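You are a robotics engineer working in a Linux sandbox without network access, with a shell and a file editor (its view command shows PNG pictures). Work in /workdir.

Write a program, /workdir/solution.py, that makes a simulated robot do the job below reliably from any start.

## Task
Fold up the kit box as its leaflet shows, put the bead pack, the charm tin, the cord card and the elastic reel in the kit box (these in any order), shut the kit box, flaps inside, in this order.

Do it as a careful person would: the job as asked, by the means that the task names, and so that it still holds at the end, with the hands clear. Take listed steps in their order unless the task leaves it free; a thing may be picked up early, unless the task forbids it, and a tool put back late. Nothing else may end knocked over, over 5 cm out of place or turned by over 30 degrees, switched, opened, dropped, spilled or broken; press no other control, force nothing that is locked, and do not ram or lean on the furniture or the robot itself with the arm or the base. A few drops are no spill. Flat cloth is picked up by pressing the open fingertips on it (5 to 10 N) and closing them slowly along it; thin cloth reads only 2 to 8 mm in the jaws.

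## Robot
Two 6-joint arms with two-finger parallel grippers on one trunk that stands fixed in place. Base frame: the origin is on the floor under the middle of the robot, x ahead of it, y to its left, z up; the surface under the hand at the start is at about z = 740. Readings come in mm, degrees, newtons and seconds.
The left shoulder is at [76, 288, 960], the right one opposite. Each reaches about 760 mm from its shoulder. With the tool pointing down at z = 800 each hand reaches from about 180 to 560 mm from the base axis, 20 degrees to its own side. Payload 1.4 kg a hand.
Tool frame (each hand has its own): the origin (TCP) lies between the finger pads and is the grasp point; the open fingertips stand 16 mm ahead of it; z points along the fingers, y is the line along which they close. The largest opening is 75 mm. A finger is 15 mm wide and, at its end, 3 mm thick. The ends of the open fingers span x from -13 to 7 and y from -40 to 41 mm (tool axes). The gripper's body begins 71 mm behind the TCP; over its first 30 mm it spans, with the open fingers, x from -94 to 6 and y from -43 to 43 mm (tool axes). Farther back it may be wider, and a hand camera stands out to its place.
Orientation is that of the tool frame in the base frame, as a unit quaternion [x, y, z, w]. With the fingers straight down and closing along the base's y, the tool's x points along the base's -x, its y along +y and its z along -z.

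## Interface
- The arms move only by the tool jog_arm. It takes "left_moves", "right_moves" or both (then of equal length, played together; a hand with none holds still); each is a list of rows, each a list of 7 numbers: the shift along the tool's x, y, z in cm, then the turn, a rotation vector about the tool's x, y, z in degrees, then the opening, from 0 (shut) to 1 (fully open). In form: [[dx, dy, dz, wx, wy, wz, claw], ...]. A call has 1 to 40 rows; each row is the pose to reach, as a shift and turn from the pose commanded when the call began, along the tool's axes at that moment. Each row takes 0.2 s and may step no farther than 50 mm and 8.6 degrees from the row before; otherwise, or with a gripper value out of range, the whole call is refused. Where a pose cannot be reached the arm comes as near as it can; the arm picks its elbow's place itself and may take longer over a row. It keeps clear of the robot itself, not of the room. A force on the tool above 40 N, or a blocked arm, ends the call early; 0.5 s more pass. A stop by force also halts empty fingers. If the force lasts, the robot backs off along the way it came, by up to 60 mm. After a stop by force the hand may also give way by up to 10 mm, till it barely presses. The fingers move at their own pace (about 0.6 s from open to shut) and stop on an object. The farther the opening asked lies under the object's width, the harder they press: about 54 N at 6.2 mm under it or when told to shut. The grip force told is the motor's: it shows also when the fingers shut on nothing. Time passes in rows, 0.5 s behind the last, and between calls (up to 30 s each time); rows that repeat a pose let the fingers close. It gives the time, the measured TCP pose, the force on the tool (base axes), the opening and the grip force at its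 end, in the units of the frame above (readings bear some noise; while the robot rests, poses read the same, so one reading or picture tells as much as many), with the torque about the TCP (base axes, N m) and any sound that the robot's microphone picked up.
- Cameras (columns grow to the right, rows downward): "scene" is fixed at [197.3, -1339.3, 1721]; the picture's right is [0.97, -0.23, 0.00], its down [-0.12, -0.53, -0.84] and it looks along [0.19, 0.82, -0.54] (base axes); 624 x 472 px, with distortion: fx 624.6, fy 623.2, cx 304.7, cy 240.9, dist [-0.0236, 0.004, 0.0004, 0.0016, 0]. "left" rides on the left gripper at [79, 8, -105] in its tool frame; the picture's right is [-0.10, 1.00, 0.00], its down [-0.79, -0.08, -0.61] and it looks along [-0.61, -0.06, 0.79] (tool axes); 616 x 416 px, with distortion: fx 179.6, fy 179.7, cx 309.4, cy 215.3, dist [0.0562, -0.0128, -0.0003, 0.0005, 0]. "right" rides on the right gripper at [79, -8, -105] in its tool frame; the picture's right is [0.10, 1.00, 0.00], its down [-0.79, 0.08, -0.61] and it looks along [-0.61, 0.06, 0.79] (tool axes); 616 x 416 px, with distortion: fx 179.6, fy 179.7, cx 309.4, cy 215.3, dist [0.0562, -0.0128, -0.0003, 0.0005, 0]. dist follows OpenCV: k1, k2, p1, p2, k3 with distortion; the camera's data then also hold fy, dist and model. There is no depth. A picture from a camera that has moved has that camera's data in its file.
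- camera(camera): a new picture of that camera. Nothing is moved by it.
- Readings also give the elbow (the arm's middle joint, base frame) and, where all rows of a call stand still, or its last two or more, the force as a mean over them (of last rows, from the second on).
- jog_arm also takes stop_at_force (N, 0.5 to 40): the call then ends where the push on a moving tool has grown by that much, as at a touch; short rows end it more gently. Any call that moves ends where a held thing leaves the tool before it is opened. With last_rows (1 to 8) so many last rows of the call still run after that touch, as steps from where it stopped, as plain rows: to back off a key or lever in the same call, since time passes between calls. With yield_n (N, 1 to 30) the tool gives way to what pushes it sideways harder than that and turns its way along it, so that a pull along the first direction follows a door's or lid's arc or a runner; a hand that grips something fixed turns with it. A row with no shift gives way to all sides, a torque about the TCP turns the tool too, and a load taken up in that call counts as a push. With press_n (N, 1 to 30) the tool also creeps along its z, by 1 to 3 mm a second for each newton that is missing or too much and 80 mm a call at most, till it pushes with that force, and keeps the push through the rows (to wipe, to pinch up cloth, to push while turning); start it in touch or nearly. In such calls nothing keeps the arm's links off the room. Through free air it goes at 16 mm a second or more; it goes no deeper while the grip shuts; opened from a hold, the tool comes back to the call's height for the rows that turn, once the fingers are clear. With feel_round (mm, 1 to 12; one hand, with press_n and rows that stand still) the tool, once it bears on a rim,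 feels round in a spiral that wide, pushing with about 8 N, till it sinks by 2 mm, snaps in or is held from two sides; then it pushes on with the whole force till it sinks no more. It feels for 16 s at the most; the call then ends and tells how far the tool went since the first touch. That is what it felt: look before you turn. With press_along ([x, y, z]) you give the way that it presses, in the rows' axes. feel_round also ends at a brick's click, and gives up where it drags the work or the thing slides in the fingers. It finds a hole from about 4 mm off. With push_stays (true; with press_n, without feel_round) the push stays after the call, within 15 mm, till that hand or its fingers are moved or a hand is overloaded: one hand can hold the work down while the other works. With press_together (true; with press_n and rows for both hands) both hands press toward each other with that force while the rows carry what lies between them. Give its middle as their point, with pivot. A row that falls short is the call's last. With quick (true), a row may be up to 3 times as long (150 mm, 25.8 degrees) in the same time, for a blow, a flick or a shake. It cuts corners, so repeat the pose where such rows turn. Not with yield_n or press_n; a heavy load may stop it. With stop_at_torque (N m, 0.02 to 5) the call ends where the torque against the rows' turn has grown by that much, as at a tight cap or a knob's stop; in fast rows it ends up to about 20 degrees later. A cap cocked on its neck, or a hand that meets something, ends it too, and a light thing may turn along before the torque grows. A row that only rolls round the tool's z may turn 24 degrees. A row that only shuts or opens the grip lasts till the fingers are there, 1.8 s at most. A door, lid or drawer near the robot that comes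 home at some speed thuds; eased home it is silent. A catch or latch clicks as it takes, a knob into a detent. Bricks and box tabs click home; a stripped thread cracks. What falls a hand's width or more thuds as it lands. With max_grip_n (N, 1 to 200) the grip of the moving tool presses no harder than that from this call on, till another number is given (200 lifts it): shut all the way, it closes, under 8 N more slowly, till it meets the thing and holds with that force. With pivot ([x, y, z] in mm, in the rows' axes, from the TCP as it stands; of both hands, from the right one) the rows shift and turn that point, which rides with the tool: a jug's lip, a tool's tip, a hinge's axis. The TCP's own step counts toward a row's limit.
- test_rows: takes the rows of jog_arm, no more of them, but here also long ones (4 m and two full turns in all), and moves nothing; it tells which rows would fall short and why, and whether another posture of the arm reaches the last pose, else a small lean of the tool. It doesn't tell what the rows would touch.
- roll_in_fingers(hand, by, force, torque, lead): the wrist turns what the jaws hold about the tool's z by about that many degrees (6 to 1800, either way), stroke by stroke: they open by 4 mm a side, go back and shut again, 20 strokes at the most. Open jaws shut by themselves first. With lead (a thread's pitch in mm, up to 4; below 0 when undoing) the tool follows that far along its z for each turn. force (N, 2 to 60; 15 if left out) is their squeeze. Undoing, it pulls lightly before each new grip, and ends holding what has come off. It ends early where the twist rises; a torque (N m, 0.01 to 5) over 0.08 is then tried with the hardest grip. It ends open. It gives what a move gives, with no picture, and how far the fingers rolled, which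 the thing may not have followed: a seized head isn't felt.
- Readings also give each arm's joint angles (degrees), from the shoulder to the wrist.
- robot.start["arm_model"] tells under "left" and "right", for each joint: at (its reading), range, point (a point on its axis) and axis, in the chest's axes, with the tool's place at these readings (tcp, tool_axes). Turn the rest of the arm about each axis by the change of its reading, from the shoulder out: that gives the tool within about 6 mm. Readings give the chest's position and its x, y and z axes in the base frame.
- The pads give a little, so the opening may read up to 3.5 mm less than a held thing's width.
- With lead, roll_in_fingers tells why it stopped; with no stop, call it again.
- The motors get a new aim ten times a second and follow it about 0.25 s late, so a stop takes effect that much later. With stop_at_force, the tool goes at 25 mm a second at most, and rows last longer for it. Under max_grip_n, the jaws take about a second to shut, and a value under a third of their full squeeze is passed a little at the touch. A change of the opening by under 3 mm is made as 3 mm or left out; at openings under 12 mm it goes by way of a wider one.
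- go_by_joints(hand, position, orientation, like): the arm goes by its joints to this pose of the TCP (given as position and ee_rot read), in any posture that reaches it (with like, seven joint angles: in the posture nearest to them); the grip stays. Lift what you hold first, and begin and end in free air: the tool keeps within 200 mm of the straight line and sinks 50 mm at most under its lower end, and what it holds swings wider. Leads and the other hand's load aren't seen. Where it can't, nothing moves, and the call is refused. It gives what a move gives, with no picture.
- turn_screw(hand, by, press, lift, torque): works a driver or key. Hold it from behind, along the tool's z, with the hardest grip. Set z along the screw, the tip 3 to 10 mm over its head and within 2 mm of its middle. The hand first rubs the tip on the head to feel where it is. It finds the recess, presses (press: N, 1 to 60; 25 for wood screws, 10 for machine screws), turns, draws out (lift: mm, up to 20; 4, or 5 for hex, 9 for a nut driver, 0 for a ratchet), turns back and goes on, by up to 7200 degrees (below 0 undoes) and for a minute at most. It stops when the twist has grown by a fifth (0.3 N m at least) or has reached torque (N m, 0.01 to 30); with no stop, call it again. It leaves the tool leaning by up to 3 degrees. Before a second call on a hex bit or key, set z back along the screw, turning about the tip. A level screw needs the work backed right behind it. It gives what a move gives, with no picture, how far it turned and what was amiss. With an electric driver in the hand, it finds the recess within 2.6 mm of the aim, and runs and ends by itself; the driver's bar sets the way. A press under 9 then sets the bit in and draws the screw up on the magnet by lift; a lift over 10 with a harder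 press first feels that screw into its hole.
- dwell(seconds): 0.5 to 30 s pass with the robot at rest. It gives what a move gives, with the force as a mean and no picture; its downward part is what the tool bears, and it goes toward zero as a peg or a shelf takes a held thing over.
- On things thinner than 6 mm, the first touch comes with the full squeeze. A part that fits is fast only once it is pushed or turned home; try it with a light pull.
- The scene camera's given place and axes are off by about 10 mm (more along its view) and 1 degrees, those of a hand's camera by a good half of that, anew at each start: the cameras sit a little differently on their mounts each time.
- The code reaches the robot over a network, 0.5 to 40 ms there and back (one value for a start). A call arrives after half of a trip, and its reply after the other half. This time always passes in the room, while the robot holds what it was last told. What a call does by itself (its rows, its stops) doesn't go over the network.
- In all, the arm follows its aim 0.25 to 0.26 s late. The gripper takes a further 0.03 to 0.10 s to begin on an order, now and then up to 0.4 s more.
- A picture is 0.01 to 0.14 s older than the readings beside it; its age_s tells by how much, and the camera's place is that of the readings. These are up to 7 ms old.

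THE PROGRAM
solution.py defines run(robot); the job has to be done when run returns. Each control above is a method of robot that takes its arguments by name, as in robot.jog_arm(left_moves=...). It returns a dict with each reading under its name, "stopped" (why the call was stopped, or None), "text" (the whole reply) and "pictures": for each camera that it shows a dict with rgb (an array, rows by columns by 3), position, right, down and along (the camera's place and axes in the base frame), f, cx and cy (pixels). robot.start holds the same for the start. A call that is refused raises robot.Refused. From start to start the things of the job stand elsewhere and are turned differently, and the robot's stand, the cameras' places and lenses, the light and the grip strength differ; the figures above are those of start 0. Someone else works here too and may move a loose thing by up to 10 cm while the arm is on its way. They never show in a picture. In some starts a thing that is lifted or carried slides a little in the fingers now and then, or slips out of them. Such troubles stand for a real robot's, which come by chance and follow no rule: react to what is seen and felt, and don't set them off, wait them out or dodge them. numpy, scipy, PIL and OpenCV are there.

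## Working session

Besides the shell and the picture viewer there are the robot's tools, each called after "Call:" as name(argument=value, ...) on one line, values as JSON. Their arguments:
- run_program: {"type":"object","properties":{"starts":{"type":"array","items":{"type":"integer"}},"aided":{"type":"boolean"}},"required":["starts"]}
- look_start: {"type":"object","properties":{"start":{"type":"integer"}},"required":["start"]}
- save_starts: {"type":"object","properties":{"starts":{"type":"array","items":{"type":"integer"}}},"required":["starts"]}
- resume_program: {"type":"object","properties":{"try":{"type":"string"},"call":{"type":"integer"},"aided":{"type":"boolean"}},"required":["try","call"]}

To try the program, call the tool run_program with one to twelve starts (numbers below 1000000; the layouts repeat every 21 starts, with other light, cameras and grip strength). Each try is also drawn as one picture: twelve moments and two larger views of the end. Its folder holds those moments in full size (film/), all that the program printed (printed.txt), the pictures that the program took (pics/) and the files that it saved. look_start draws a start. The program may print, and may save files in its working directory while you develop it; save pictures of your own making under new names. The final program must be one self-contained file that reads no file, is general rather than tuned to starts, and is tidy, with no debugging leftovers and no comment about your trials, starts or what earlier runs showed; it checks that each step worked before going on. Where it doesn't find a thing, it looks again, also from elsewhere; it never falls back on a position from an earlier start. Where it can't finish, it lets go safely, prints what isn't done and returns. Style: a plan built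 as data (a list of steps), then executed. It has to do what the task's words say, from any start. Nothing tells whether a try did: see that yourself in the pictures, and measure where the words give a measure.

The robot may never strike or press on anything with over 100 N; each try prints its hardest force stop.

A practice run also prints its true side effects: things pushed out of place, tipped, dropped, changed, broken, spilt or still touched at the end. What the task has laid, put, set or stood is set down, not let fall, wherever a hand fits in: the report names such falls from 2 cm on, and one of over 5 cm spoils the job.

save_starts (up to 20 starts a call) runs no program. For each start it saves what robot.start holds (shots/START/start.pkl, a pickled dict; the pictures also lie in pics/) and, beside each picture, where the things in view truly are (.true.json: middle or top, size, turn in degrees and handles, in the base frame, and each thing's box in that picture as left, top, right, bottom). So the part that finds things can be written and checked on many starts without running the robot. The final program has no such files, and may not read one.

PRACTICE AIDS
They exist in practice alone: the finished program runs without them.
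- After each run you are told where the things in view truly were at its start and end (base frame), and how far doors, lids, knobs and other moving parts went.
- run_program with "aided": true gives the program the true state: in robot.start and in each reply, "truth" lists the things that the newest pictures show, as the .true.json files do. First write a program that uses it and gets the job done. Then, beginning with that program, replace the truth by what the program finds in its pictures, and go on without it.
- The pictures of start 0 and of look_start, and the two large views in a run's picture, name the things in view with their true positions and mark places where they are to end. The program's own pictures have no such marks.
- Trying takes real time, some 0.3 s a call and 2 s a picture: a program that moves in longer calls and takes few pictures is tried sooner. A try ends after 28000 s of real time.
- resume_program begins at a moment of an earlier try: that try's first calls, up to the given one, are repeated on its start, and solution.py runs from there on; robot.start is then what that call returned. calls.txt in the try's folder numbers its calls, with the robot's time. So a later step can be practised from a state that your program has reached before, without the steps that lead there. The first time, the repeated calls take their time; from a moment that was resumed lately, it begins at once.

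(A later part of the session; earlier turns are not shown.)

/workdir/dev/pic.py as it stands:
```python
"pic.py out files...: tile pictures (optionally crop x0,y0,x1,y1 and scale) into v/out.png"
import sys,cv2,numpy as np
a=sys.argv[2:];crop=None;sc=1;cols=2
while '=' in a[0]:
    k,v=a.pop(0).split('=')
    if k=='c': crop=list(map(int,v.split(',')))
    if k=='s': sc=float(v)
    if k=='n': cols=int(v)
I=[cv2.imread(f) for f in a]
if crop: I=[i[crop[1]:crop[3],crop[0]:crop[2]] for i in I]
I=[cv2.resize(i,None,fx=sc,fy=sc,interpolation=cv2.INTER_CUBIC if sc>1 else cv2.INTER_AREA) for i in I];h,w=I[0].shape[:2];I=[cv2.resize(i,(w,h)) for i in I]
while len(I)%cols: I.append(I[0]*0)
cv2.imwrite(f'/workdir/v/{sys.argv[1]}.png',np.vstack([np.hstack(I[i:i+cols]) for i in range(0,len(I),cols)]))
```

```bash
cd /workdir && cat src/g_strokes.py src/h_job.py; sed -n 620,661p src/i_steps.py
```

```text
# ---------------------------------------------------------------- the hands' poses, in the box frame

OUTWARD = {"left": 180.0, "right": 0.0}     # the bearing of each hand's own side of the box


def pressing(point, toward, lean, pitch, side, height=0.0):
    """Shut fingers over a point of the flat card."""
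    return reach([*point, HALF_CARD + height], attitude(toward, lean, pitch, side))


def holders(hand, points, toward):
    ways = (toward, toward + 40, toward - 40)
    return parts(hand, pressing, [()], points, ways, (32, 18), (10, 32), (1, -1), push=-8.5 * Z)


def radial(name, angle):
    return cos(angle) * PANELS[name].outward + sin(angle) * Z


def astride(name, along, pitch, side, inside, roll, gap):
    """Jaws across a crease: one finger stands on the card that far inside it, and the hand rolls about that finger."""
    panel = PANELS[name]
    foot = panel.hinge + along * panel.axis - inside * panel.outward + HALF_CARD * Z
    return reach(foot, attitude(bearing(*panel.outward[:2]), -roll, pitch, side), -side * gap / 2)


def at_back_ear(hand, roll, pitch, angle, radius=39.0):
    """Shut fingers behind a back ear.

    At first they are low and lean away from its top edge: pushed high up, the side would lean in and jam the ear.
    """
    s, height = SIGN[hand], np.interp(angle, [25, 90], [13, 30])
    camera = 270 - s * np.interp(angle, [0, 150], [roll, 0])
    lean = np.interp(angle, [50, 140], [27 - 0.14 * roll + 0.6 * pitch, 15])
    point = np.array([s * (96.5 + 0.1 * height - radius * sin(angle)), 61 + radius * cos(angle), height])
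    R = turn(Y, s * lean) @ facing(camera, pitch)
    return reach(point + APEX[0] * R[:, 0], R)


def on_front_ear(hand, begin, pitch, angle):
    """Fingers astride a front ear, with the camera toward its crease from the angle `begin` on."""
    s = SIGN[hand]
    point = (s * (100 - 36 * sin(angle)), -61 - 36 * cos(angle), 27)
    return reach(point, facing(90 - s * max(angle, begin), pitch))


def on_side(hand, camera, along, pitch, out=0.0):
    """Fingers astride a side that stands."""
    return reach((SIGN[hand] * (96.5 + out), along, 19), facing(camera, pitch))


def front_contact(along, stage):
    """Where and which way to push the inner wall: up to stage 90 the front rises, then it rolls in."""
    wall, top = min(stage, 90), np.interp(stage, [90, 115, 195, 270], [90, 104, 180, 171])
    ahead = partial(radial, "front wall")
    way, radius = ahead(stage + 90), np.interp(stage, [10, 70, 100], [24, 30, 33])
    point = (along, -64, HALF_CARD) + 43 * ahead(wall) + 7 * ahead(min(stage, top)) + radius * ahead(stage)
    return point - np.interp(wall, [10, 55], [15, 3]) * way, way


def front_force(stage):
    return np.interp(stage, [100, 120, 190, 215], [2.5, 5, 5, 8])


def front_lean(stage):
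    return np.interp(stage, [50, 90, 135, 180, 225], [50, 35, 30, 15, 0])


def front_gap(stage):
    """The opening that keeps the outer finger behind the front wall while the inner one rolls."""
    return np.interp(stage, [40, 85, 150, 180, 210, 250], [0, 44, 50, 43, 39, 22]) * (stage > 52)


def at_front(side, along, pitch, stage):
    R = turn(Y, side * pitch * np.clip((stage - 50) / 80, 0, 1)) @ attitude(270, front_lean(stage), 0, side)
    return reach(front_contact(along, stage)[0] + 2.5 * R[:, 0], R, -side * (front_gap(stage) / 2 + HALF_CARD))


def round_front(side, along, pitch, stage, wall=90.0, spare=0.0):
    """Jaws round a curled front, and their opening: one fingertip is behind the wall, one on the inner wall."""
    def outer(angle):
        return (along, -64, HALF_CARD) + 28 * radial("front wall", angle) - 2 * radial("front wall", angle + 90)

    span = front_contact(along, stage)[0] - outer(90)
    gap = min(norm(span) + spare, OPENING)
    R = turn(Y, side * pitch) @ attitude(270, np.clip(bearing(*span[1:]), 0, 48), 0, side)
    return reach(outer(wall), R, side * gap / 2), gap


def on_flap(along, pitch, side, slope, flap=52.0, out=0.0):
    """Fingers astride the flap while the lid is lifted to a slope, which bends mostly the back wall's crease."""
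    lid, flap = np.interp(slope, [0, 22, 100], [0, 10, 15]), flap - np.interp(slope, [50, 85], [0, 12])
    place = fold({"back wall": slope - lid, "lid": lid, "flap": flap})["flap"]
    return reach(apply(place, (along, 241 + out, HALF_CARD)), attitude(90, 90 - slope - flap, pitch, side))


def on_lid(pitch, side, wall, lid, radius, lean, off=0.0):
    """Shut fingers on the lid's outer face, or off it, while the back wall and the lid stand at these angles."""
    point = apply(fold({"back wall": wall, "lid": lid})["lid"], (0, 107 + radius, -off))
    return reach(point, attitude(90, lean, pitch, side))


def before_box(pitch, side, y, z, lean):
    """Shut fingers that lean away from the box's front."""
    return reach((0, y, z), attitude(270, lean, pitch, side))


def grasp(camera, pitch, point=(0, 0), foot=0.0):
    """Fingers round a good that stands at a point."""
    offset = (9 * sin(pitch - 21) - 5) * np.array([cos(camera), sin(camera)])
    return reach([*(point - offset), foot + 3.5], facing(camera, pitch))


def side_grips():
    """Ways to slide the box by its left side without touching the ears."""
    ears = card_points({"left side": 90, "left front ear": 90, "left back ear": 90}, ["left side"])
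    grips = parts("left", on_side, [()], ["left"], (270, 90), (10, -15), (10, -15, 30), gap=48)
    return [(part,) for part in clear_of(ears, grips, 11)]


def flat_grips():
    """Ways to slide the flat blank under two fingertips, pressed on its ears or wings."""
    spots = [np.array([s * x, y]) for s in (-1, 1) for x, y in ((118, -86), (118, 86), (108, 178))]
    teams = []
    for toward in range(0, 360, 45):
        lefts, rights = ([parts(hand, pressing, [()], [spot], [way], [12], [24], [side])[0] for spot in spots]
                         for hand, way, side in (("left", toward, 1), ("right", toward + 180, -1)))
        teams += [(lefts[i], rights[j]) for i, j in itertools.permutations(range(len(spots)), 2)
                  if (spots[i] - spots[j]) @ (cos(toward), sin(toward)) > 130]
    return teams


# ---------------------------------------------------------------- what the steps share

SURVEY = [      # for each hand: where its tip is, and its attitude
    {"left": ((380, 230, 900), (90, 10, 0, 1)), "right": ((360, -170, 900), (-90, 10, 0, -1))},
    {"left": ((470, 190, 850), (90, 35, 15, 1)), "right": ((440, -40, 860), (-90, 35, 15, -1))},
    {"left": ((400, 200, 860), (170, 15, 10, -1)), "right": ((430, -120, 850), (-170, 15, 10, 1))},
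    {"left": ((430, 170, 860), (50, 10, 20, 1)), "right": ((400, -130, 880), (-50, 25, 15, -1))},
]


class Job:
    """The robot, what it knows of the scene, and the skills that several steps use."""

    def __init__(self, robot):
        self.tracker = Tracker(robot.start)
        self.arms = Arms(robot, self.tracker)
        self.table = self.planner = None

    # -- looking

    def survey(self):
        """Look round from several poses: find the box, the arms' errors, the mat and the goods."""
        arms, tracker = self.arms, self.tracker
        pictures = [arms.picture(hand) for hand in HANDS]
        for views in SURVEY:
            pictures += self.view(views)
        for picture in pictures:
            tracker.use_fingertips(picture)
        tracker.expect_place((450, 100, 0))
        if not self.search(pictures, 192, 180):
            raise Failed("the blank is not to be seen")
        self.table = Table(tracker, pictures)
        self.planner = Planner(tracker, self.table)
        for name in GOODS:
            self.spot(name, pictures)

    def view(self, views):
        """Pictures from poses in the base frame; fingers that are empty open."""
        self.arms.rise(*HANDS, height=self.headroom())
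        lift = shift(z=max(0.0, self.headroom() - 110))
        self.arms.travel({hand: inverse(self.arms.frame) @ lift @ reach(point, attitude(*way))
                          for hand, (point, way) in views.items()},
                         gap={hand: OPENING for hand in views if not self.arms.laden(hand)})
        return [self.arms.picture(hand) for hand in views]

    def take_in(self, pictures, place, mm, unknown=(), roughly=False):
        """Fit the box, believed near a place, to pictures; unless most of them fit, nothing is kept."""
        tracker, fits = self.tracker, []
        before = tracker.x.copy(), tracker.P.copy()
        tracker.expect_place(place, mm, mm / 2)
        for picture in pictures:
            tracker.move_on(picture)
            begin = next(tracker.candidates([picture], 48, 16)) if roughly else None
            fits.append(tracker.update(picture, unknown, begin))
        if np.mean(fits) < (0.7 if len(fits) > 2 else 0.5):
            tracker.x, tracker.P = before
            return False
        self.arms.frame = on_table(tracker.place)
        return True

    def search(self, pictures, mm, degrees, unknown=()):
        places = self.tracker.candidates(pictures[:2], mm, degrees)
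        return any(self.take_in(pictures, place, 30, unknown, roughly=True) for place in places)

    def look(self, *hands, mm=4.0, unknown=(), settles=lambda pictures: True):
        """Find the box from where the hands are.  If that does not settle it, look from elsewhere and come back."""
        arms, found = self.arms, False
        poses = {hand: arms.frame @ arms.aim(hand) for hand in HANDS}
        gaps = {hand: arm.gap for hand, arm in arms.arm.items()}
        for views in [None, *SURVEY]:
            pictures = self.view(views) if views else [arms.picture(hand) for hand in hands]
            spread = (128, 48) if views else (32, 16)
            if self.take_in(pictures, self.tracker.place, mm, unknown) or self.search(pictures, *spread, unknown):
                found = True
                if settles(pictures):
                    break
        if not found:
            raise Failed("the box is not to be seen")
        if views:
            poses = {hand: inverse(arms.frame) @ T for hand, T in poses.items()}
            arms.travel({hand: self.clear_above(T) for hand, T in poses.items()}, gap=gaps)

    def look_again(self, *hands):
        """Make sure that the box has stayed under the hands."""
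        place = self.tracker.place
        self.look(*hands)
        if norm((self.tracker.place - place) * (1, 1, 3)) > 30:
            raise Failed("the box is not where it was")

    def measure(self, ranges, mm=4.0):
        """Look how some creases stand, given the angles to try for each, till one choice clearly fits best."""
        trials = grid(*ranges.values())
        scores = np.zeros(len(trials))

        def settles(pictures):
            scores[:] += sum(self.tracker.agreement(picture, ranges, trials) for picture in pictures)
            best = trials[scores.argmax()]
            self.tracker.expect_angles(dict(zip(ranges, best)), 3.0)
            return (scores[abs(trials - best).max(1) > 11] < scores.max() - 1.5).all()

        self.look(*HANDS, mm=mm, unknown=ranges, settles=settles)
        return self.tracker.angles

    def review(self, ranges):
        """Raise the hands and see how things stand."""
        self.arms.rise(*HANDS, height=self.headroom())
        return self.measure(ranges) if ranges else self.look(*HANDS)

    def spot(self, name, pictures, near=None, higher=0.0, within=60.0):
        """Look for a good in pictures, near a place or all over the mat, and note where it is."""
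        table = self.table
        low, high = (table.low, table.high) if near is None else (near[:2] - within, near[:2] + within)
        foot = BOARD.height if near is None else table.foot(near)
        place = find_good(self.tracker, pictures, GOODS[name], low, high, foot + higher)
        if place is not None:
            table.goods[name] = place
        return place is not None

    # -- moving

    def headroom(self):
        return max(card_points(self.tracker.angles)[:, 2].max() + 55, 95.0)

    def clear_above(self, T):
        """A pose, raised till it clears the box."""
        return shift(z=max(self.headroom() - tip_of(T)[2], 0.0)) @ T

    def approach(self, goals, gap=None):
        """Bring hands over poses, with shut fingers unless told, and look at the box from there."""
        self.arms.rise(*HANDS, height=self.headroom())
        self.arms.travel({hand: self.clear_above(goals[hand]) if hand in goals else None for hand in HANDS},
                         gap={**dict.fromkeys(goals, 0.0), **(gap or {})})
        self.look_again(*goals)

    def hold(self, holder, force):
        """Press the card onto the table."""
        self.arms.go({holder.hand: holder.stroke(10.0)})
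        self.arms.go({holder.hand: holder.stroke()}, {holder.hand: -1.5 * Z}, mm=5)
        for share in (0.6, 1.0):
            self.arms.go({holder.hand: holder.stroke()}, {holder.hand: -share * force * Z}, hold=1)

    def grip(self, hand, T, name):
        """Shut the fingers on a panel."""
        self.arms.go({hand: T}, gap={hand: 0.0}, hold=4, max_grip_n=200)
        if not 0.6 < self.arms.gap(hand) < 6:
            raise Failed(f"the {name} is not between the fingers")

    def braced(self, hand, path, push, **options):
        """Take a hand through poses with a push, while the other one, which holds the box, bears half of it."""
        arms, other = self.arms, OTHER[hand]
        counter = np.r_[-0.5 * push[:2], arms.push(other)[2]]
        arms.go({hand: path, other: arms.aim(other)}, push={hand: push, other: counter}, **options)

    def follow(self, hand, stroke, contact, force, begin, end, gap=None, between=None, step=13.0):
        """Push along a stroke, the harder the more the hand lags; gives how far it got.

        For each stage of the stroke, `contact` tells the point that is pushed and which way, and `force` how hard.
        """
        arms, at, stalls, extra, aside = self.arms, begin, 0, 0.0, 0.0
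        for _ in range(30):
            aim = min(at + step, end)
            point, way = contact(aim)
            way = unit(way + contact(at)[1])
            across = unit(np.cross(way, np.cross(contact(at + 30)[1], contact(at - 30)[1])))
            self.braced(hand, stroke(aim), (force(aim) + extra) * way + aside * across,
                        gap=gap and {hand: gap(aim)}, mm=6, gradually=True)
            if between:
                between()
            got = apply(arms.pose(hand) @ inverse(stroke(aim)), point)
            stages = np.arange(at - 20, aim + 25)
            reached = stages[np.argmin([norm(contact(stage)[0] - got) for stage in stages])]
            stalls = stalls + 1 if reached < at + step / 4 and extra >= 6 else 0
            soft = arms.compliance(hand)
            extra = np.clip(extra + 1.1 * (point - got) @ way / (way @ soft @ way) + 0.2, -2, 6)
            aside = np.clip(aside + 0.45 * (contact(reached)[0] - got) @ across / (across @ soft @ across), -3, 3)
            at = reached
            if at > end - 4 or stalls > 1:
                break
        return at

    def steer(self, goals, times=1, most=(14, 14, 14), ahead=None):
        """Move to poses against whatever resists, by adding to the pushes what is missing and what lies ahead."""
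        arms = self.arms
        pushes = {hand: arms.push(hand) + (ahead or {}).get(hand, 0.0) for hand in goals}
        for _ in range(times):
            for hand in goals:
                missing = arms.lag(hand) * (0.3, 0.9, 0.9) / np.diag(arms.compliance(hand))
                pushes[hand] = np.clip(pushes[hand] + missing, np.negative(most), most)
            arms.go(goals, push=pushes, mm=5, hold=1)

    def ease(self, *hands):
        """Take the load off hands where they are."""
        self.arms.go({hand: self.arms.pose(hand) for hand in hands})

    def let_go(self):
        """Open the fingers that may hold something, and raise both hands clear."""
        arms = self.arms
        wider = {hand: np.interp(arms.gap(hand), [0.5, 1, 6, 10], [0, 16, 22, 40]) + arms.gap(hand) for hand in HANDS}
        arms.go({hand: arms.pose(hand) for hand in HANDS}, gap=wider, hold=3, max_grip_n=200)
        arms.rise(*HANDS, height=self.headroom())
        arms.get_in_step()

    # -- sliding the box to where a step can be done

    def pinch(self, grip):
        """Take a side between the fingers, which sets it upright."""
        arms, hand, side = self.arms, grip.hand, f"{grip.stroke.args[0]} side"
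        out = np.clip(25 * cos(self.tracker.angles[side]), 0, 15)
        arms.go({hand: [shift(z=35) @ grip.stroke(out), grip.stroke(out)]}, mm=20)
        self.grip(hand, grip.stroke(), side)
        self.tracker.expect_angles({side: 88})

    def carry(self, grip, path):
        arms, hand = self.arms, grip.hand
        self.approach({hand: grip.stroke()}, gap={hand: 48})
        self.pinch(grip)
        arms.go({hand: list(inverse(arms.frame) @ on_table(path[1:]) @ shift(z=2) @ grip.stroke())}, mm=18, degrees=5)
        arms.frame = on_table(path[-1])
        arms.go({hand: grip.stroke()})
        arms.go({hand: grip.stroke()}, gap={hand: 24}, hold=2)

    def drag(self, team, path, force=7.0):
        arms = self.arms
        self.approach({part.hand: part.stroke() for part in team})
        arms.go({part.hand: part.stroke(10.0) for part in team})
        arms.go({part.hand: part.stroke() for part in team}, push=dict.fromkeys(HANDS, -force * Z), mm=5)
        frames = inverse(arms.frame) @ on_table(path)
        for k in range(0, len(path) - 1, 2):
            paths = {part.hand: list(frames[k:k + 3] @ part.stroke()) for part in team}
            ways = {hand: tip_of(poses[-1]) - tip_of(poses[0]) for hand, poses in paths.items()}
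            pushes = {hand: force * (0.55 * way / max(norm(way), 12) - Z) for hand, way in ways.items()}
            arms.go({hand: poses[1:] for hand, poses in paths.items()}, push=pushes, mm=10, degrees=4)
        arms.go({hand: arms.pose(hand) for hand in HANDS}, push=dict.fromkeys(HANDS, -2 * Z))

    def make_ready(self, steps):
        """Choose the team for the first of these steps, after sliding the box to a better place if need be."""
        planner, tracker = self.planner, self.tracker
        for _ in range(7):
            team, margin = planner.choose(steps[0].teams(self))
            if margin >= ENOUGH:
                return team
            standing = tracker.angles["left side"] > 55
            grips = side_grips() if standing else flat_grips()
            path = planner.route(grips, (step.teams(self) for step in steps))
            if len(path) < 2:
                break
            grip, path = planner.leg(grips, path)
            if standing:
                self.carry(*grip, path)
            else:
                self.drag(grip, path)
            tracker.expect_place(path[-1])
            self.arms.rise(*HANDS, height=self.headroom())
            self.look(*(part.hand for part in grip), mm=15)
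        team, margin = planner.choose(steps[0].teams(self))
        if margin < -2:
            raise Failed("there is no place at which the hands can do it")
        return team


    RaiseLid(),
    Pack("bead pack"), Pack("cord card"), Pack("charm tin"), Pack("elastic reel"),
    Shut(),
]
ATTEMPTS = 5
TROUBLES = (Failed, ValueError, IndexError)     # where pictures show too little, a fit may also have no solution


def attempt(job, steps):
    """Do the first of these steps and give those that it has undone.

    If it fails, look how things stand and try again, in another way if there is one.
    """
    team = ()
    for tried in range(ATTEMPTS):
        try:
            if tried:
                job.let_go()
                if steps[0].take_stock(job):
                    return []
            team = job.make_ready(steps)
            return steps[0].perform(job, *team) or []
        except TROUBLES as trouble:
            print(f"{steps[0].title}: {trouble}")
            for part in team:
                part.cost += 1.5
    raise Failed(f"{ATTEMPTS} tries did not do it")


def run(robot):
    job, todo = Job(robot), list(PLAN)
    try:
        job.survey()
        while todo:
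            todo[:1] = attempt(job, todo)
    except TROUBLES as trouble:
        print(f"Giving up: {trouble}. Not done: {'; '.join(step.title for step in todo)}.")
    try:
        job.let_go()
        job.arms.rise(*HANDS, height=170)
    except Failed as trouble:
        print(f"The hands may not be clear: {trouble}.")
```

```bash
cd /workdir && cat src/d_motion.py; cat dev/b.py; cat dev/w.sh
```

```text
# ---------------------------------------------------------------- moving the soft arms

FRICTION = np.array([0.22, 0.8, 0.55, 0.45, 0.5, 0.35])     # how far each joint trails its command
STIFFNESS = np.array([80.0, 80.0, 80.0, 10.0, 10.0, 10.0])  # N m per radian
FLEX = np.array([0.14, 0.11, 0.11, 0.02, 0.03, 0.03])       # the links give so much more, unseen by the readings
MOST_LEAD = (105.0, 13.3)                                   # mm, degrees; farther off its command, an arm is blocked
JAW_STEP = 3.5                                              # the least by which the opening can be changed
USABLE = np.maximum(LIMITS + (1, -1), [[-180]] * 2 + [[FOREARM_BEND + 18]] + [[-180]] * 3).T
PARKS = grid((0, -20, -40, -60), [8], [101], [62], [90], [0])   # joint angles ever farther out of the other arm's way


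def give(hand, q, push):
    """How far the motors give under the push of the tip, and how far that moves the tip and turns the tool."""
    R, origin, centres, axes = arm_chain(hand, q)
    levers = np.cross(axes, (origin + R @ APEX)[..., None, :] - centres)
    radians = (levers @ push[..., None])[..., 0] / 1000 / STIFFNESS
    moved, turned = ((radians[..., None] * rates).sum(-2) for rates in (levers, axes))
    return np.degrees(radians), moved, np.degrees(turned)


def strain(hand, q, push):
    """A push as a share of the most that the arm can exert."""
    return np.maximum(*(norm(lead) / most for lead, most in zip(give(hand, q, push)[1:], MOST_LEAD)))


@dataclass
class Arm:
    sent: np.ndarray        # the pose that the robot was last told
    target: np.ndarray      # the joint readings that are wanted
    gap: float
    sliding: np.ndarray = field(default_factory=lambda: np.zeros(6))    # which way each joint last went
    push: np.ndarray = field(default_factory=lambda: np.zeros(3))       # the force that the tip exerts
    lead: np.ndarray = field(default_factory=lambda: np.zeros(6))       # how far the motors give under it
    most: float = np.inf    # the push that has proved bearable in this posture
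    overloads: int = 0


class Arms:
    """Moves both tools to true poses, given in a working frame, and lets their tips push."""

    def __init__(self, robot, tracker):
        self.robot, self.tracker, self.reply = robot, tracker, robot.start
        self.frame, self.heard = np.eye(4), ""
        poses = {hand: read_tool(self.reply, hand) for hand in HANDS}
        self.arm = {hand: Arm(T, joints_for(hand, T), OPENING) for hand, T in poses.items()}

    def joints(self, hand):
        """The joint readings, less what the links give under the load."""
        arm, read = self.arm[hand], joints_for(hand, read_tool(self.reply, hand))
        return read - FLEX * (arm.target + (1 + FLEX) * arm.lead - read)

    def gap(self, hand):
        return self.reply[f"{hand}_finger_gap"]

    def laden(self, hand):
        """Whether the fingers are told to shut and something thicker than card keeps them open."""
        return self.arm[hand].gap == 0 and self.gap(hand) > 20

    def pose(self, hand):
        return inverse(self.frame) @ self.tracker.tool(hand, self.joints(hand))

    def aim(self, hand):
        return inverse(self.frame) @ self.tracker.tool(hand, self.arm[hand].target)

    def tip(self, hand):
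        return tip_of(self.pose(hand))

    def lag(self, hand):
        """The way from the tip to where it should be."""
        return tip_of(self.aim(hand)) - self.tip(hand)

    def push(self, hand):
        return self.frame[:3, :3].T @ self.arm[hand].push

    def compliance(self, hand):
        """How far the tip moves per newton along each axis."""
        axes = self.frame[:3, :3]
        return give(hand, self.arm[hand].target, axes.T)[1] @ axes

    def joints_near(self, hand, poses):
        """The joint readings for poses in the base frame; where a joint is at its end, the attitude gives way."""
        def miss(q, T):
            got = self.tracker.tool(hand, q)
            return np.r_[tip_of(got) - tip_of(T), 0.4 * rotation_vector(T[:3, :3].T @ got[:3, :3])]

        exact = self.tracker.joints(hand, np.array(poses))
        route = np.clip(exact, *USABLE)
        for k in np.flatnonzero((route != exact).any(1)):
            fit = optimize.least_squares(miss, route[k], bounds=USABLE, args=(poses[k],), ftol=1e-3)
            if norm(fit.fun[:3]) > 6:
                raise Failed(f"the {hand} hand cannot reach")
            route[k] = fit.x
        return route

    def go(self, paths, push=None, gap=None, mm=30.0, degrees=6.0, hold=0, **options):
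        """Take hands through poses together; hands that are not named keep their pose and push."""
        paths = {h: list(path) if isinstance(path, list) else [path] for h, path in paths.items()}
        count = max(map(len, paths.values()))
        paths = {h: [self.aim(h)] + path + path[-1:] * (count - len(path)) for h, path in paths.items()}
        rows = {h: [] for h in paths}
        for k in range(count):
            n = max(steps_between(path[k], path[k + 1], mm, degrees) for path in paths.values())
            for h, path in paths.items():
                rows[h] += [self.frame @ blend(path[k], path[k + 1], (i + 1) / n) for i in range(n)]
        self.run({h: self.joints_near(h, poses) for h, poses in rows.items()}, push, gap, hold, **options)

    def run(self, routes, push=None, gap=None, hold=0, gradually=False, **options):
        """Follow rows of joint angles, leading each joint by its friction and by the load it is to bear."""
        commands = {}
        for hand, route in routes.items():
            arm, commands[hand] = self.arm[hand], []
            wanted = self.frame[:3, :3] @ (push or {}).get(hand, np.zeros(3))
            before, arm.gap = arm.gap, float(np.clip((gap or {}).get(hand, arm.gap), 0, OPENING))
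            for i, q in enumerate(list(route) + [route[-1]] * hold):
                arm.push = wanted if i or len(route) + hold == 1 else (arm.push + wanted) / 2
                arm.push = arm.push / max(strain(hand, q, arm.push), norm(arm.push) / arm.most, 1.0)
                lead = give(hand, q, arm.push)[0]
                arm.sliding = np.clip(arm.sliding + 4 * (q - arm.target) + (lead - arm.lead), -1, 1)
                arm.target, arm.lead = q, lead
                command = q + arm.sliding * FRICTION + (1 + FLEX) * lead
                command[2] = max(command[2], FOREARM_BEND + 4)
                to_go = gradually * max(1 - (i + 1) / len(route), 0) * (before - arm.gap)
                commands[hand].append((tool_at(hand, np.clip(command, *(LIMITS + (0.5, -0.5)).T)),
                                       arm.gap + JAW_STEP * int(to_go / JAW_STEP)))
        self.send([dict(zip(commands, row)) for row in zip(*commands.values())], options)

    def send(self, todo, options):
        """Jog through commanded poses and openings, in calls and steps of the size that the robot takes."""
        def jog(hand, T, gap):
            D = inverse(self.arm[hand].sent) @ T
            return [*map(float, D[:3, 3] / 10), *map(float, rotation_vector(D[:3, :3])), gap / OPENING]

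        while todo:
            rows, last = [], {h: self.arm[h].sent for h in todo[0]}
            for row in todo:
                n = max(steps_between(last[h], T, 48, 8.4) for h, (T, _) in row.items())
                rows += [{h: (blend(last[h], T, (i + 1) / n), gap) for h, (T, gap) in row.items()} for i in range(n)]
                last = {h: T for h, (T, _) in row.items()}
            batch, todo = rows[:40], rows[40:]
            moves = {f"{hand}_moves": [jog(hand, *row[hand]) for row in batch] for hand in last}
            try:
                self.reply = self.robot.jog_arm(**moves, **options)
            except self.robot.Refused as refusal:
                self.halt(refusal)
            text, stopped = self.reply["text"], self.reply["stopped"]
            self.heard += "".join(line for line in text.splitlines() if line.startswith("heard"))
            if stopped and "row" in stopped and ("left the tool" in stopped or self.overloaded(stopped)):
                done = int(stopped.split("row ")[1].split()[0])
                resting = {h: (arm.sent, arm.gap) for h, arm in self.arm.items()}
                todo = [{**resting, **row} for row in batch[min(done, len(batch) - 1):] + todo]
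                if hand := self.overloaded(stopped):
                    todo = self.push_less(hand, todo)
                self.get_in_step()
            elif stopped or "out of reach" in text:
                self.halt(stopped or "a pose was out of reach")
            else:
                for hand, (T, _) in batch[-1].items():
                    self.arm[hand].sent = T

    def overloaded(self, stopped):
        """The hand, if any, that was stopped by its own push on the card and may go on more gently."""
        return next((hand for hand, arm in self.arm.items() if f"({hand} hand)" in stopped and norm(arm.push) > 4
                     and arm.overloads < 2 and "left the tool" not in stopped and "other arm" not in stopped), None)

    def push_less(self, hand, rows):
        """Commanded rows with a fifth less of a hand's push."""
        arm = self.arm[hand]
        rows = [{**row, hand: (tool_at(hand, joints_for(hand, row[hand][0]) - 0.2 * arm.lead), row[hand][1])}
                for row in rows]
        arm.push, arm.lead = 0.8 * arm.push, 0.8 * arm.lead
        arm.most, arm.overloads = norm(arm.push), arm.overloads + 1
        return rows

    def halt(self, reason):
        self.get_in_step()
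        self.arm = {hand: Arm(arm.sent, joints_for(hand, arm.sent), arm.gap if self.laden(hand) else self.gap(hand))
                    for hand, arm in self.arm.items()}
        raise Failed(reason)

    def get_in_step(self):
        """After a stop the robot's command is known only roughly; a move by the joints sets it anew."""
        for hand in HANDS:
            self.arm[hand].sent = read_tool(self.reply, hand)
            try:
                self.reply = self.robot.go_by_joints(
                    hand=hand, position=list(self.reply[f"{hand}_position"]),
                    orientation=list(self.reply[f"{hand}_ee_rot"]), like=list(self.reply[f"{hand}_joint angles"]))
            except self.robot.Refused as refusal:
                print(f"the {hand} arm is out of step: {refusal}")

    def rise(self, *hands, height=110.0, gap=None):
        """Lift hands straight up from where they are till their tips are that high over the table."""
        paths = {}
        for hand in hands:
            T = self.pose(hand)
            lift = TABLE + height - apply(self.frame, tip_of(T))[2]
            if lift > 1:
                self.arm[hand].target = self.joints(hand)
                paths[hand] = shift(z=lift) @ T
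        if paths:
            self.go(paths, gap=gap)

    def swing(self, stops):
        """Poses through stops in joint angles, along which no tip sinks under its way's ends."""
        rows = {h: [] for h in stops}
        for k in range(len(next(iter(stops.values()))) - 1):
            n = max(int((abs(q[k + 1] - q[k]) / [5, 5, 6, 7, 7, 8]).max()) + 1 for q in stops.values())
            for hand, q in stops.items():
                low = min(tip_of(self.tracker.tool(hand, end))[2] for end in q[k:k + 2])
                for share in np.arange(1, n + 1) / n:
                    T = self.tracker.tool(hand, q[k] + share * (q[k + 1] - q[k]))
                    rows[hand].append(shift(z=max(0.0, low - tip_of(T)[2])) @ T)
        return rows

    def travel(self, goals, gap=None):
        """Swing raised hands to far poses (None parks one), round each other if need be."""
        ends = {h: self.joints_near(h, [self.frame @ T])[0] for h, T in goals.items() if T is not None}
        aside, ways = dict.fromkeys(HANDS, PARKS[0]), []
        for hand in goals.keys() - ends.keys():
            room = arms_apart(links(hand, PARKS), links(OTHER[hand], ends[OTHER[hand]]))
            ends[hand] = aside[hand] = PARKS[np.minimum(room, 90).argmax()]
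        for detour in ((), *[(h,) for h in goals], tuple(goals)):
            stops = {}
            for hand, end in ends.items():
                now = self.arm[hand].target
                via = [np.r_[aside[hand][:5], q[5]] for q in (now, end)] if hand in detour else [now, now]
                stops[hand] = [now, *via[:2 * bool(detour)], end]
            poses = self.swing(stops)
            routes = {hand: self.joints_near(hand, poses[hand]) for hand in poses}
            ways.append((self.clearance(routes), routes))
            if ways[-1][0] > 25:
                break
        for hand in goals:
            self.arm[hand].most, self.arm[hand].overloads = np.inf, 0
        self.run(max(ways, key=lambda way: way[0])[1], gap=gap, hold=1)

    def clearance(self, routes):
        """How near the arms come to each other along routes of joint angles."""
        left, right = np.broadcast_arrays(*(routes.get(hand, self.arm[hand].target) for hand in HANDS))
        hands = [hands_apart(self.tracker.tool("left", a), self.tracker.tool("right", b)) for a, b in zip(left, right)]
        return min(*hands, 10 + arms_apart(links("left", left), links("right", right)).min())

    def wait(self, seconds):
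        self.reply = self.robot.dwell(seconds=seconds)

    def picture(self, hand):
        lens = self.robot.camera(camera=hand)["pictures"][hand]
        flex = joints_for(hand, read_tool(self.reply, hand)) - self.joints(hand)
        return Picture(hand, lens, joints_for(hand, read_camera(lens) @ inverse(self.tracker.mounts[hand])) - flex,
                       self.gap(hand))


"b.py [stop=N] [tries=N] [from=RUN:START:CALL] [patch=file]: build solution.py with the dev wrapper"
import sys,glob,pickle
o=dict(a.split('=') for a in sys.argv[1:])
src=''.join(open(f).read() for f in sorted(glob.glob('/workdir/src/*.py')))
if 'patch' in o: src+='\n\n'+open('/workdir/dev/'+o['patch']).read()
st=None
if 'from' in o:
    r,s,c=map(int,o['from'].split(':'));S=pickle.load(open(f'/workdir/runs/{r:03d}_start{s}/state.pkl','rb'));st=S[c]
src+=open('/workdir/dev/wrap.py').read()+f"STOP={o.get('stop',99)}\nSTATE={st!r}\n"+(f"ATTEMPTS={o['tries']}\n" if 'tries' in o else '')
open('/workdir/solution.py','w').write(src)
#!/bin/bash
# w.sh RUN START FROM TO [width]: log between two calls, holder left out
awk -v a=$3 -v b=$4 '/^[0-9]/{n=$1+0} n>b{exit} n>=a&&!/get_in_st/' $(printf "/workdir/runs/%03d_start%s/log.txt" $1 $2) | sed -E 's/ [LR]\([^)]*\)e\([^)]*\)F\([^)]*\)g2G[456].//; s/-0([,)])/0\1/g; s/ p[0-9]+\// /; s/ roll\/follow/ f/' | cut -c1-${5:-140} | head -70
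```

```bash
cd /workdir && cat dev/wrap.py; grep -n "camera" runs/098_start335/calls.txt | awk '{printf "%s(%s) ", $1, $2}' ; ls runs/098_start335/pics | tr '\n' ' '
```

```text
# ================================================================ development wrapper
import pickle, sys, time, traceback
np.set_printoptions(precision=0, suppress=True, linewidth=200)
LOG = open("log.txt", "w", buffering=1)
LEADS = []
SHORT = {"left side": "LS", "right side": "RS", "left front ear": "lfe", "right front ear": "rfe", "left back ear": "lbe",
         "right back ear": "rbe", "front wall": "fw", "wall top": "wt", "inner wall": "iw", "back wall": "bw", "lid": "lid",
         "lid flap": "flap", "flap": "flap", "left lid wing": "lw", "right lid wing": "rw", "left wing": "lw", "right wing": "rw"}


def log(*a):
    print(*a, file=LOG)


def vec(v):
    return ",".join(f"{x:.0f}" for x in np.asarray(v, float) + 0.0).replace("-0,", "0,")


class Spy:
    def __init__(s, robot):
        s.robot, s.start, s.Refused, s.n, s.job = robot, robot.start, robot.Refused, 0, None
        s.things, s.ang, s.shown, s.ref, s.clock = {}, {}, {}, None, 0
        s.see(robot.start)

    def see(s, r):
        for t in r.get("truth", []):
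            s.things[t["name"]] = t
            if "now" in t and t["name"][8:] in SHORT:
                s.ang[SHORT[t["name"][8:]]] = t["now"]

    def truebox(s):
        t = s.things.get("kit box")
        return t and pose(turn(Z, t["yaw"]), t["centre"])

    def __getattr__(s, name):
        def call(**k):
            r = getattr(s.robot, name)(**k)
            s.n += 1
            s.see(r)
            s.clock = r.get("clock", s.clock)
            if name != "camera":
                s.note(name, k, r)
                if "leant" in r["text"] and s.n > getattr(s.__class__, "leant", 0) + 15:
                    s.__class__.leant = s.n
                    for c in ("scene", "left", "right"):
                        s.robot.camera(camera=c); s.n += 1
                    log(f"   pics@{s.n}", vec(r["left_joint angles"]), vec(r["right_joint angles"]))
            return r
        return call

    def note(s, name, k, r):
        a = s.job.arms
        st = [f for f in traceback.extract_stack() if f.name not in ("call", "note", "send", "run", "go", "braced", "attempt", "spied", "<lambda>")]
        who = "/".join(f.name[:9] + (str(f.lineno) if f.name == "perform" else "") for f in st[-2:])
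        old, a.reply = a.reply, r
        txt = ""
        for h in HANDS:
            if h + "_moves" in k or norm(a.arm[h].push) > 0:
                e = a.tip(h) - tip_of(a.aim(h))
                txt += f" {h[0].upper()}({vec(a.tip(h))})e({vec(e)})" + (f"F({vec(a.push(h))})" if norm(a.arm[h].push) > 0.1 else "") + (f"g{a.gap(h):.0f}" if a.gap(h) > 1 else "") + (f"G{r[h + '_grasp_force']:.0f}" if a.gap(h) > 1 and r[h + "_grasp_force"] > 1 else "")
                if norm(np.array(r[h + "_wrist_force"])) > 32: txt += f"W{norm(np.array(r[h + '_wrist_force'])):.0f}"
        for h in HANDS:
            if h + "_moves" in k:
                st = r["stopped"] if r["stopped"] and f"({h} hand)" in r["stopped"] and "left the" not in r["stopped"] else None
                rows = k[h + "_moves"]
                row = rows[min(int(st.split("row ")[1].split()[0]), len(rows)) - 1] if st and "row " in st else rows[-1]
                C = a.arm[h].sent @ pose(turn(unit(row[3:6]), norm(np.array(row[3:6]))), 10 * np.array(row[:3]))
                for rep in ([old, r] if st else [r]):
                    Mz = read_tool(rep, h); dq = joints_for(h, C) - joints_for(h, Mz); D = inverse(Mz) @ C
                    rec = [h, bool(st), len(rows), dq, norm(D[:3, 3]), norm(rotation_vector(D[:3, :3])), rep[h + "_wrist_force"], joints_for(h, Mz), s.n, st]
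                    if st or norm(D[:3, 3]) > 40: LEADS.append(rec)
                    if st: txt += f" lead[{len(rows)}]({vec(dq)};{rec[4]:.0f};{rec[5]:.0f})"
        d = hands_apart(a.pose("left"), a.pose("right"))
        a.reply = old
        if d < 8:
            txt += f" CLOSE{d:.0f}"
        for n, v in s.ang.items():
            if abs(v - s.shown.get(n, 0)) > 1.5:
                txt += f" {n}={v:.0f}"
                s.shown[n] = v
        for n in ("beige goods board", *GOODS):
            if n in s.things:
                c = np.array(s.things[n]["centre"][:2]); was = s.shown.setdefault(n, c)
                if norm(c - was) > 4 and (n == "beige goods board" or not any(a.laden(h) for h in HANDS)):
                    txt += f" MOVED {n[-5:]}({vec(c - was)})"; s.shown[n] = c
        B = s.truebox()
        if B is not None and s.ref is not None:
            D = inverse(a.frame) @ s.ref @ B
            dy = bearing(*D[:2, 0])
            if norm(D[:3, 3]) > 2.5 or abs(dy) > 1.5 or s.things["kit box"].get("tilt", 0) > 1:
                txt += f" box({vec(D[:3, 3])};{dy:.0f};t{s.things['kit box'].get('tilt', 0):.0f})"
        extra = [l for l in r["text"].split("\n") if l and not l.startswith(("left_", "right_", "chest", "clock", "left joints", "right joints", "stops so far"))]
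        log(f"{s.n} {who.replace('spied_att/', '').replace('perform', 'p')}{txt}", *(["!!", " ".join(extra).replace("out of reach, approached as far as the arm can","OOR")[:260]] if extra else []))


def plain(job, spy, index):
    arms = {k: v for k, v in job.arms.__dict__.items() if k not in ("robot", "tracker", "arm", "reply")}
    return pickle.dumps(dict(tracker=job.tracker.__dict__, table=job.table.__dict__, arms=arms, arm={h: a.__dict__ for h, a in job.arms.arm.items()},
                             reply={k: v for k, v in job.arms.reply.items() if k not in ("pictures", "arm_model")},
                             job={k: v for k, v in job.__dict__.items() if k not in ("tracker", "arms", "table", "planner")},
                             spy={k: v for k, v in spy.__dict__.items() if k not in ("robot", "start", "Refused", "job")}, index=index))


def restored(spy, state):
    S = pickle.loads(state)
    def make(cls, d):
        o = cls.__new__(cls); o.__dict__.update(d); return o
    job = make(Job, S["job"])
    job.tracker, job.table = make(Tracker, S["tracker"]), make(Table, S["table"])
    job.arms = make(Arms, {**S["arms"], "robot": spy, "tracker": job.tracker, "reply": S["reply"], "arm": {h: make(Arm, d) for h, d in S["arm"].items()}})
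    job.planner = Planner(job.tracker, job.table)
    spy.__dict__.update(S["spy"])
    return job, S["index"]


def after(cls, name, then):
    inner = getattr(cls, name)
    def spied(self, *a, **k):
        r = inner(self, *a, **k)
        then(self, r, *a, **k)
        return r
    setattr(cls, name, spied)


real_run = run


def run(robot):
    spy, states, t0 = Spy(robot), {}, time.time()

    def snap(job, step):
        states[spy.n] = plain(job, spy, PLAN.index(step))
        pickle.dump(states, open("state.pkl", "wb"))
        pickle.dump(LEADS, open("leads.pkl", "wb"))

    def looked(job, ok, pictures, *a, **k):
        t, B, txt = job.tracker, spy.truebox(), ""
        if ok and B is not None:
            if spy.ref is not None:
                D = inverse(job.arms.frame) @ spy.ref @ B
                txt = f"off({vec(D[:3, 3])};{bearing(*D[:2, 0]):.1f})"
            spy.ref = job.arms.frame @ inverse(B)
        log(f"   look@{spy.n} {'ok' if ok else 'BAD'} n{len(pictures)} fit{vec(t.last_fit)} place({vec(t.place)}) {txt}")

    def measured(job, angles, *scans):
        log("   measured", " ".join(f"{SHORT[n]}={v:.0f}" + (f"({spy.ang[SHORT[n]]:.0f})" if SHORT[n] in spy.ang else "") for n, v in angles.items() if abs(v) > 3 or abs(spy.ang.get(SHORT[n], 0)) > 3))

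    def scanned(job, r, ranges, **k):
        log("   scanned", " ".join(f"{SHORT[n]}={r[n]:.0f}({spy.ang.get(SHORT[n], -99):.0f})" for n in ranges))

    after(Job, "measure", scanned)
    after(Tracker, "fit", lambda t, r, *a: setattr(t, "last_fit", r[1:]))
    after(Thing, "match", lambda g, r, *a: setattr(Thing, "score", r[1]))

    def ready(job, team, steps):
        log(f"   team@{spy.n}", [(p.hand[0], [a if isinstance(a, str) else np.round(a).astype(int).tolist() for a in p.stroke.args]) for p in team], f"margin {job.planner.choose([team])[1]:.0f}")
        snap(job, steps[0])

    def spotted(job, place, name, *a, **k):
        t = spy.things.get(name)
        log(f"   spot {name}", vec(job.table.goods[name]) if place else None, f"s{Thing.score:.2f}", f"true {vec([*apply(spy.ref, t['centre'])[:2], t['yaw'] + bearing(*spy.ref[:2, 0])])}" if t and spy.ref is not None else "")

    after(Job, "take_in", looked); after(Job, "make_ready", ready); after(Job, "spot", spotted)
    after(Planner, "leg", lambda p, r, grips, path: log("   slide", vec(r[1][0]), "->", vec(r[1][-1]), "of", vec(path[-1]), [q.stroke.args for q in r[0]]))
    inner_attempt, inner_init, inner_failed = attempt, Job.__init__, Failed.__init__

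    def spied_attempt(job, steps):
        log(f"== {PLAN.index(steps[0])} {steps[0].title} @{spy.n} {spy.clock:.0f}s real {time.time() - t0:.0f}s")
        snap(job, steps[0])
        if PLAN.index(steps[0]) >= STOP:
            raise KeyboardInterrupt
        return inner_attempt(job, steps)

    def init(job, robot):
        spy.job = job
        if STATE:
            other, index = restored(spy, STATE)
            job.__dict__.update(other.__dict__)
            job.survey = lambda: None
            global SKIP
            SKIP = index
        else:
            inner_init(job, robot)

    def failed(e, *a):
        inner_failed(e, *a)
        log("   FAILED", *a)

    Job.__init__, Failed.__init__ = init, failed
    globals()["attempt"] = lambda job, steps: [] if PLAN.index(steps[0]) < SKIP else (job.__dict__.pop("survey", 0), globals().update(SKIP=0), spied_attempt(job, steps))[2]
    globals()["print"] = lambda *a, file=None, _p=__builtins__["print"] if isinstance(__builtins__, dict) else __builtins__.print: _p(*a, file=file) if file else _p(str(a[0])[:110])
    try:
        real_run(spy)
    except KeyboardInterrupt:
        pass
    except Exception:
        log(traceback.format_exc())
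        print(traceback.format_exc()[-400:])
    pickle.dump(LEADS, open("leads.pkl", "wb"))
    log(f"== end @{spy.n} {spy.clock:.0f}s real {time.time() - t0:.0f}s", spy.ang)


SKIP = 0
1:1(0.1) 2:2(0.3) 4:4(2.0) 5:5(2.1) 7:7(4.2) 8:8(4.3) 10:10(10.1) 11:11(10.2) 13:13(14.3) 14:14(14.4) 16:16(24.3) 27:27(39.9) 28:28(40.0) 39:39(54.5) 40:40(54.6) 53:53(83.9) 54:54(84.0) 57:57(96.3) 64:64(107.8) 67:67(126.3) 74:74(137.4) 76:76(139.8) 87:87(154.7) 88:88(154.8) 99:99(168.9) 100:100(169.1) 111:111(183.0) 112:112(183.1) 125:125(212.8) 126:126(212.9) 129:129(219.1) 130:130(219.2) 142:142(235.2) 143:143(235.3) 146:146(248.6) 153:153(259.4) 156:156(267.2) 157:157(267.3) 171:171(288.8) 172:172(288.9) 175:175(309.1) 182:182(317.7) 184:184(321.1) 185:185(321.2) 197:197(336.9) 198:198(337.1) 201:201(346.7) 202:202(346.8) 213:213(366.4) 214:214(366.6) 216:216(387.7) 223:223(399.6) 226:226(406.3) 227:227(406.4) 311:311(520.4) 312:312(520.5) 315:315(527.1) 316:316(527.2) 352:352(572.9) 353:353(573.0) 356:356(580.0) 357:357(580.1) 421:421(670.3) 422:422(670.5) 424:424(676.7) 425:425(676.8) 427:427(681.6) 428:428(681.7) 431:431(708.9) 438:438(717.4) 440:440(720.8) 441:441(721.0) 516:516(823.3) 517:517(823.5) 520:520(830.3) 521:521(830.4) 523:523(835.4) 524:524(835.5) 527:527(844.6) 528:528(844.8) 000_left.json 000_left.png 000_right.json 000_right.png 000_scene.json 000_scene.png 001_left.json 001_left.png 002_right.json 002_right.png 004_left.json 004_left.png 005_right.json 005_right.png 007_left.json 007_left.png 008_right.json 008_right.png 011_left.json 011_left.png 012_right.json 012_right.png 014_left.json 014_left.png 015_right.json 015_right.png 018_left.json 018_left.png 031_left.json 031_left.png 032_right.json 032_right.png 046_left.json 046_left.png 047_right.json 047_right.png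 063_left.json 063_left.png 064_right.json 064_right.png 068_left.json 068_left.png 077_left.json 077_left.png 081_left.json 081_left.png 089_left.json 089_left.png 091_left.json 091_left.png 104_left.json 104_left.png 105_right.json 105_right.png 118_left.json 118_left.png 119_right.json 119_right.png 131_left.json 131_left.png 132_right.json 132_right.png 147_left.json 147_left.png 148_right.json 148_right.png 151_left.json 151_left.png 152_right.json 152_right.png 166_left.json 166_left.png 167_right.json 167_right.png 171_left.json 171_left.png 178_left.json 178_left.png 182_left.json 182_left.png 183_right.json 183_right.png 198_left.json 198_left.png 199_right.json 199_right.png 203_left.json 203_left.png 210_left.json 210_left.png 213_right.json 213_right.png 214_left.json 214_left.png 226_left.json 226_left.png 227_right.json 227_right.png 231_right.json 231_right.png 232_left.json 232_left.png 244_left.json 244_left.png 245_right.json 245_right.png 248_left.json 248_left.png 255_left.json 255_left.png 258_left.json 258_left.png 259_right.json 259_right.png 348_left.json 348_left.png 349_right.json 349_right.png 352_left.json 352_left.png 353_right.json 353_right.png 391_left.json 391_left.png 392_right.json 392_right.png 395_left.json 395_left.png 396_right.json 396_right.png 463_left.json 463_left.png 464_right.json 464_right.png 466_left.json 466_left.png 467_right.json 467_right.png 469_left.json 469_left.png 470_right.json 470_right.png 474_left.json 474_left.png 481_left.json 481_left.png 483_left.json 483_left.png 484_right.json 484_right.png 561_left.json 561_left.png 562_right.json 562_right.png 566_left.json 566_left.png 567_right.json 567_right.png 569_left.json 569_left.png 570_right.json 570_right.png 573_left.json 573_left.png 574_right.json 574_right.png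 
```

```bash
cd /workdir && P=runs/098_start335/pics && python3 dev/pic.py a $P/258_left.png $P/259_right.png $P/348_left.png $P/349_right.png $P/391_left.png $P/392_right.png; ls v/a*; python3 dev/b.py stop=7 && echo built
```

```text
v/a.png
built
```

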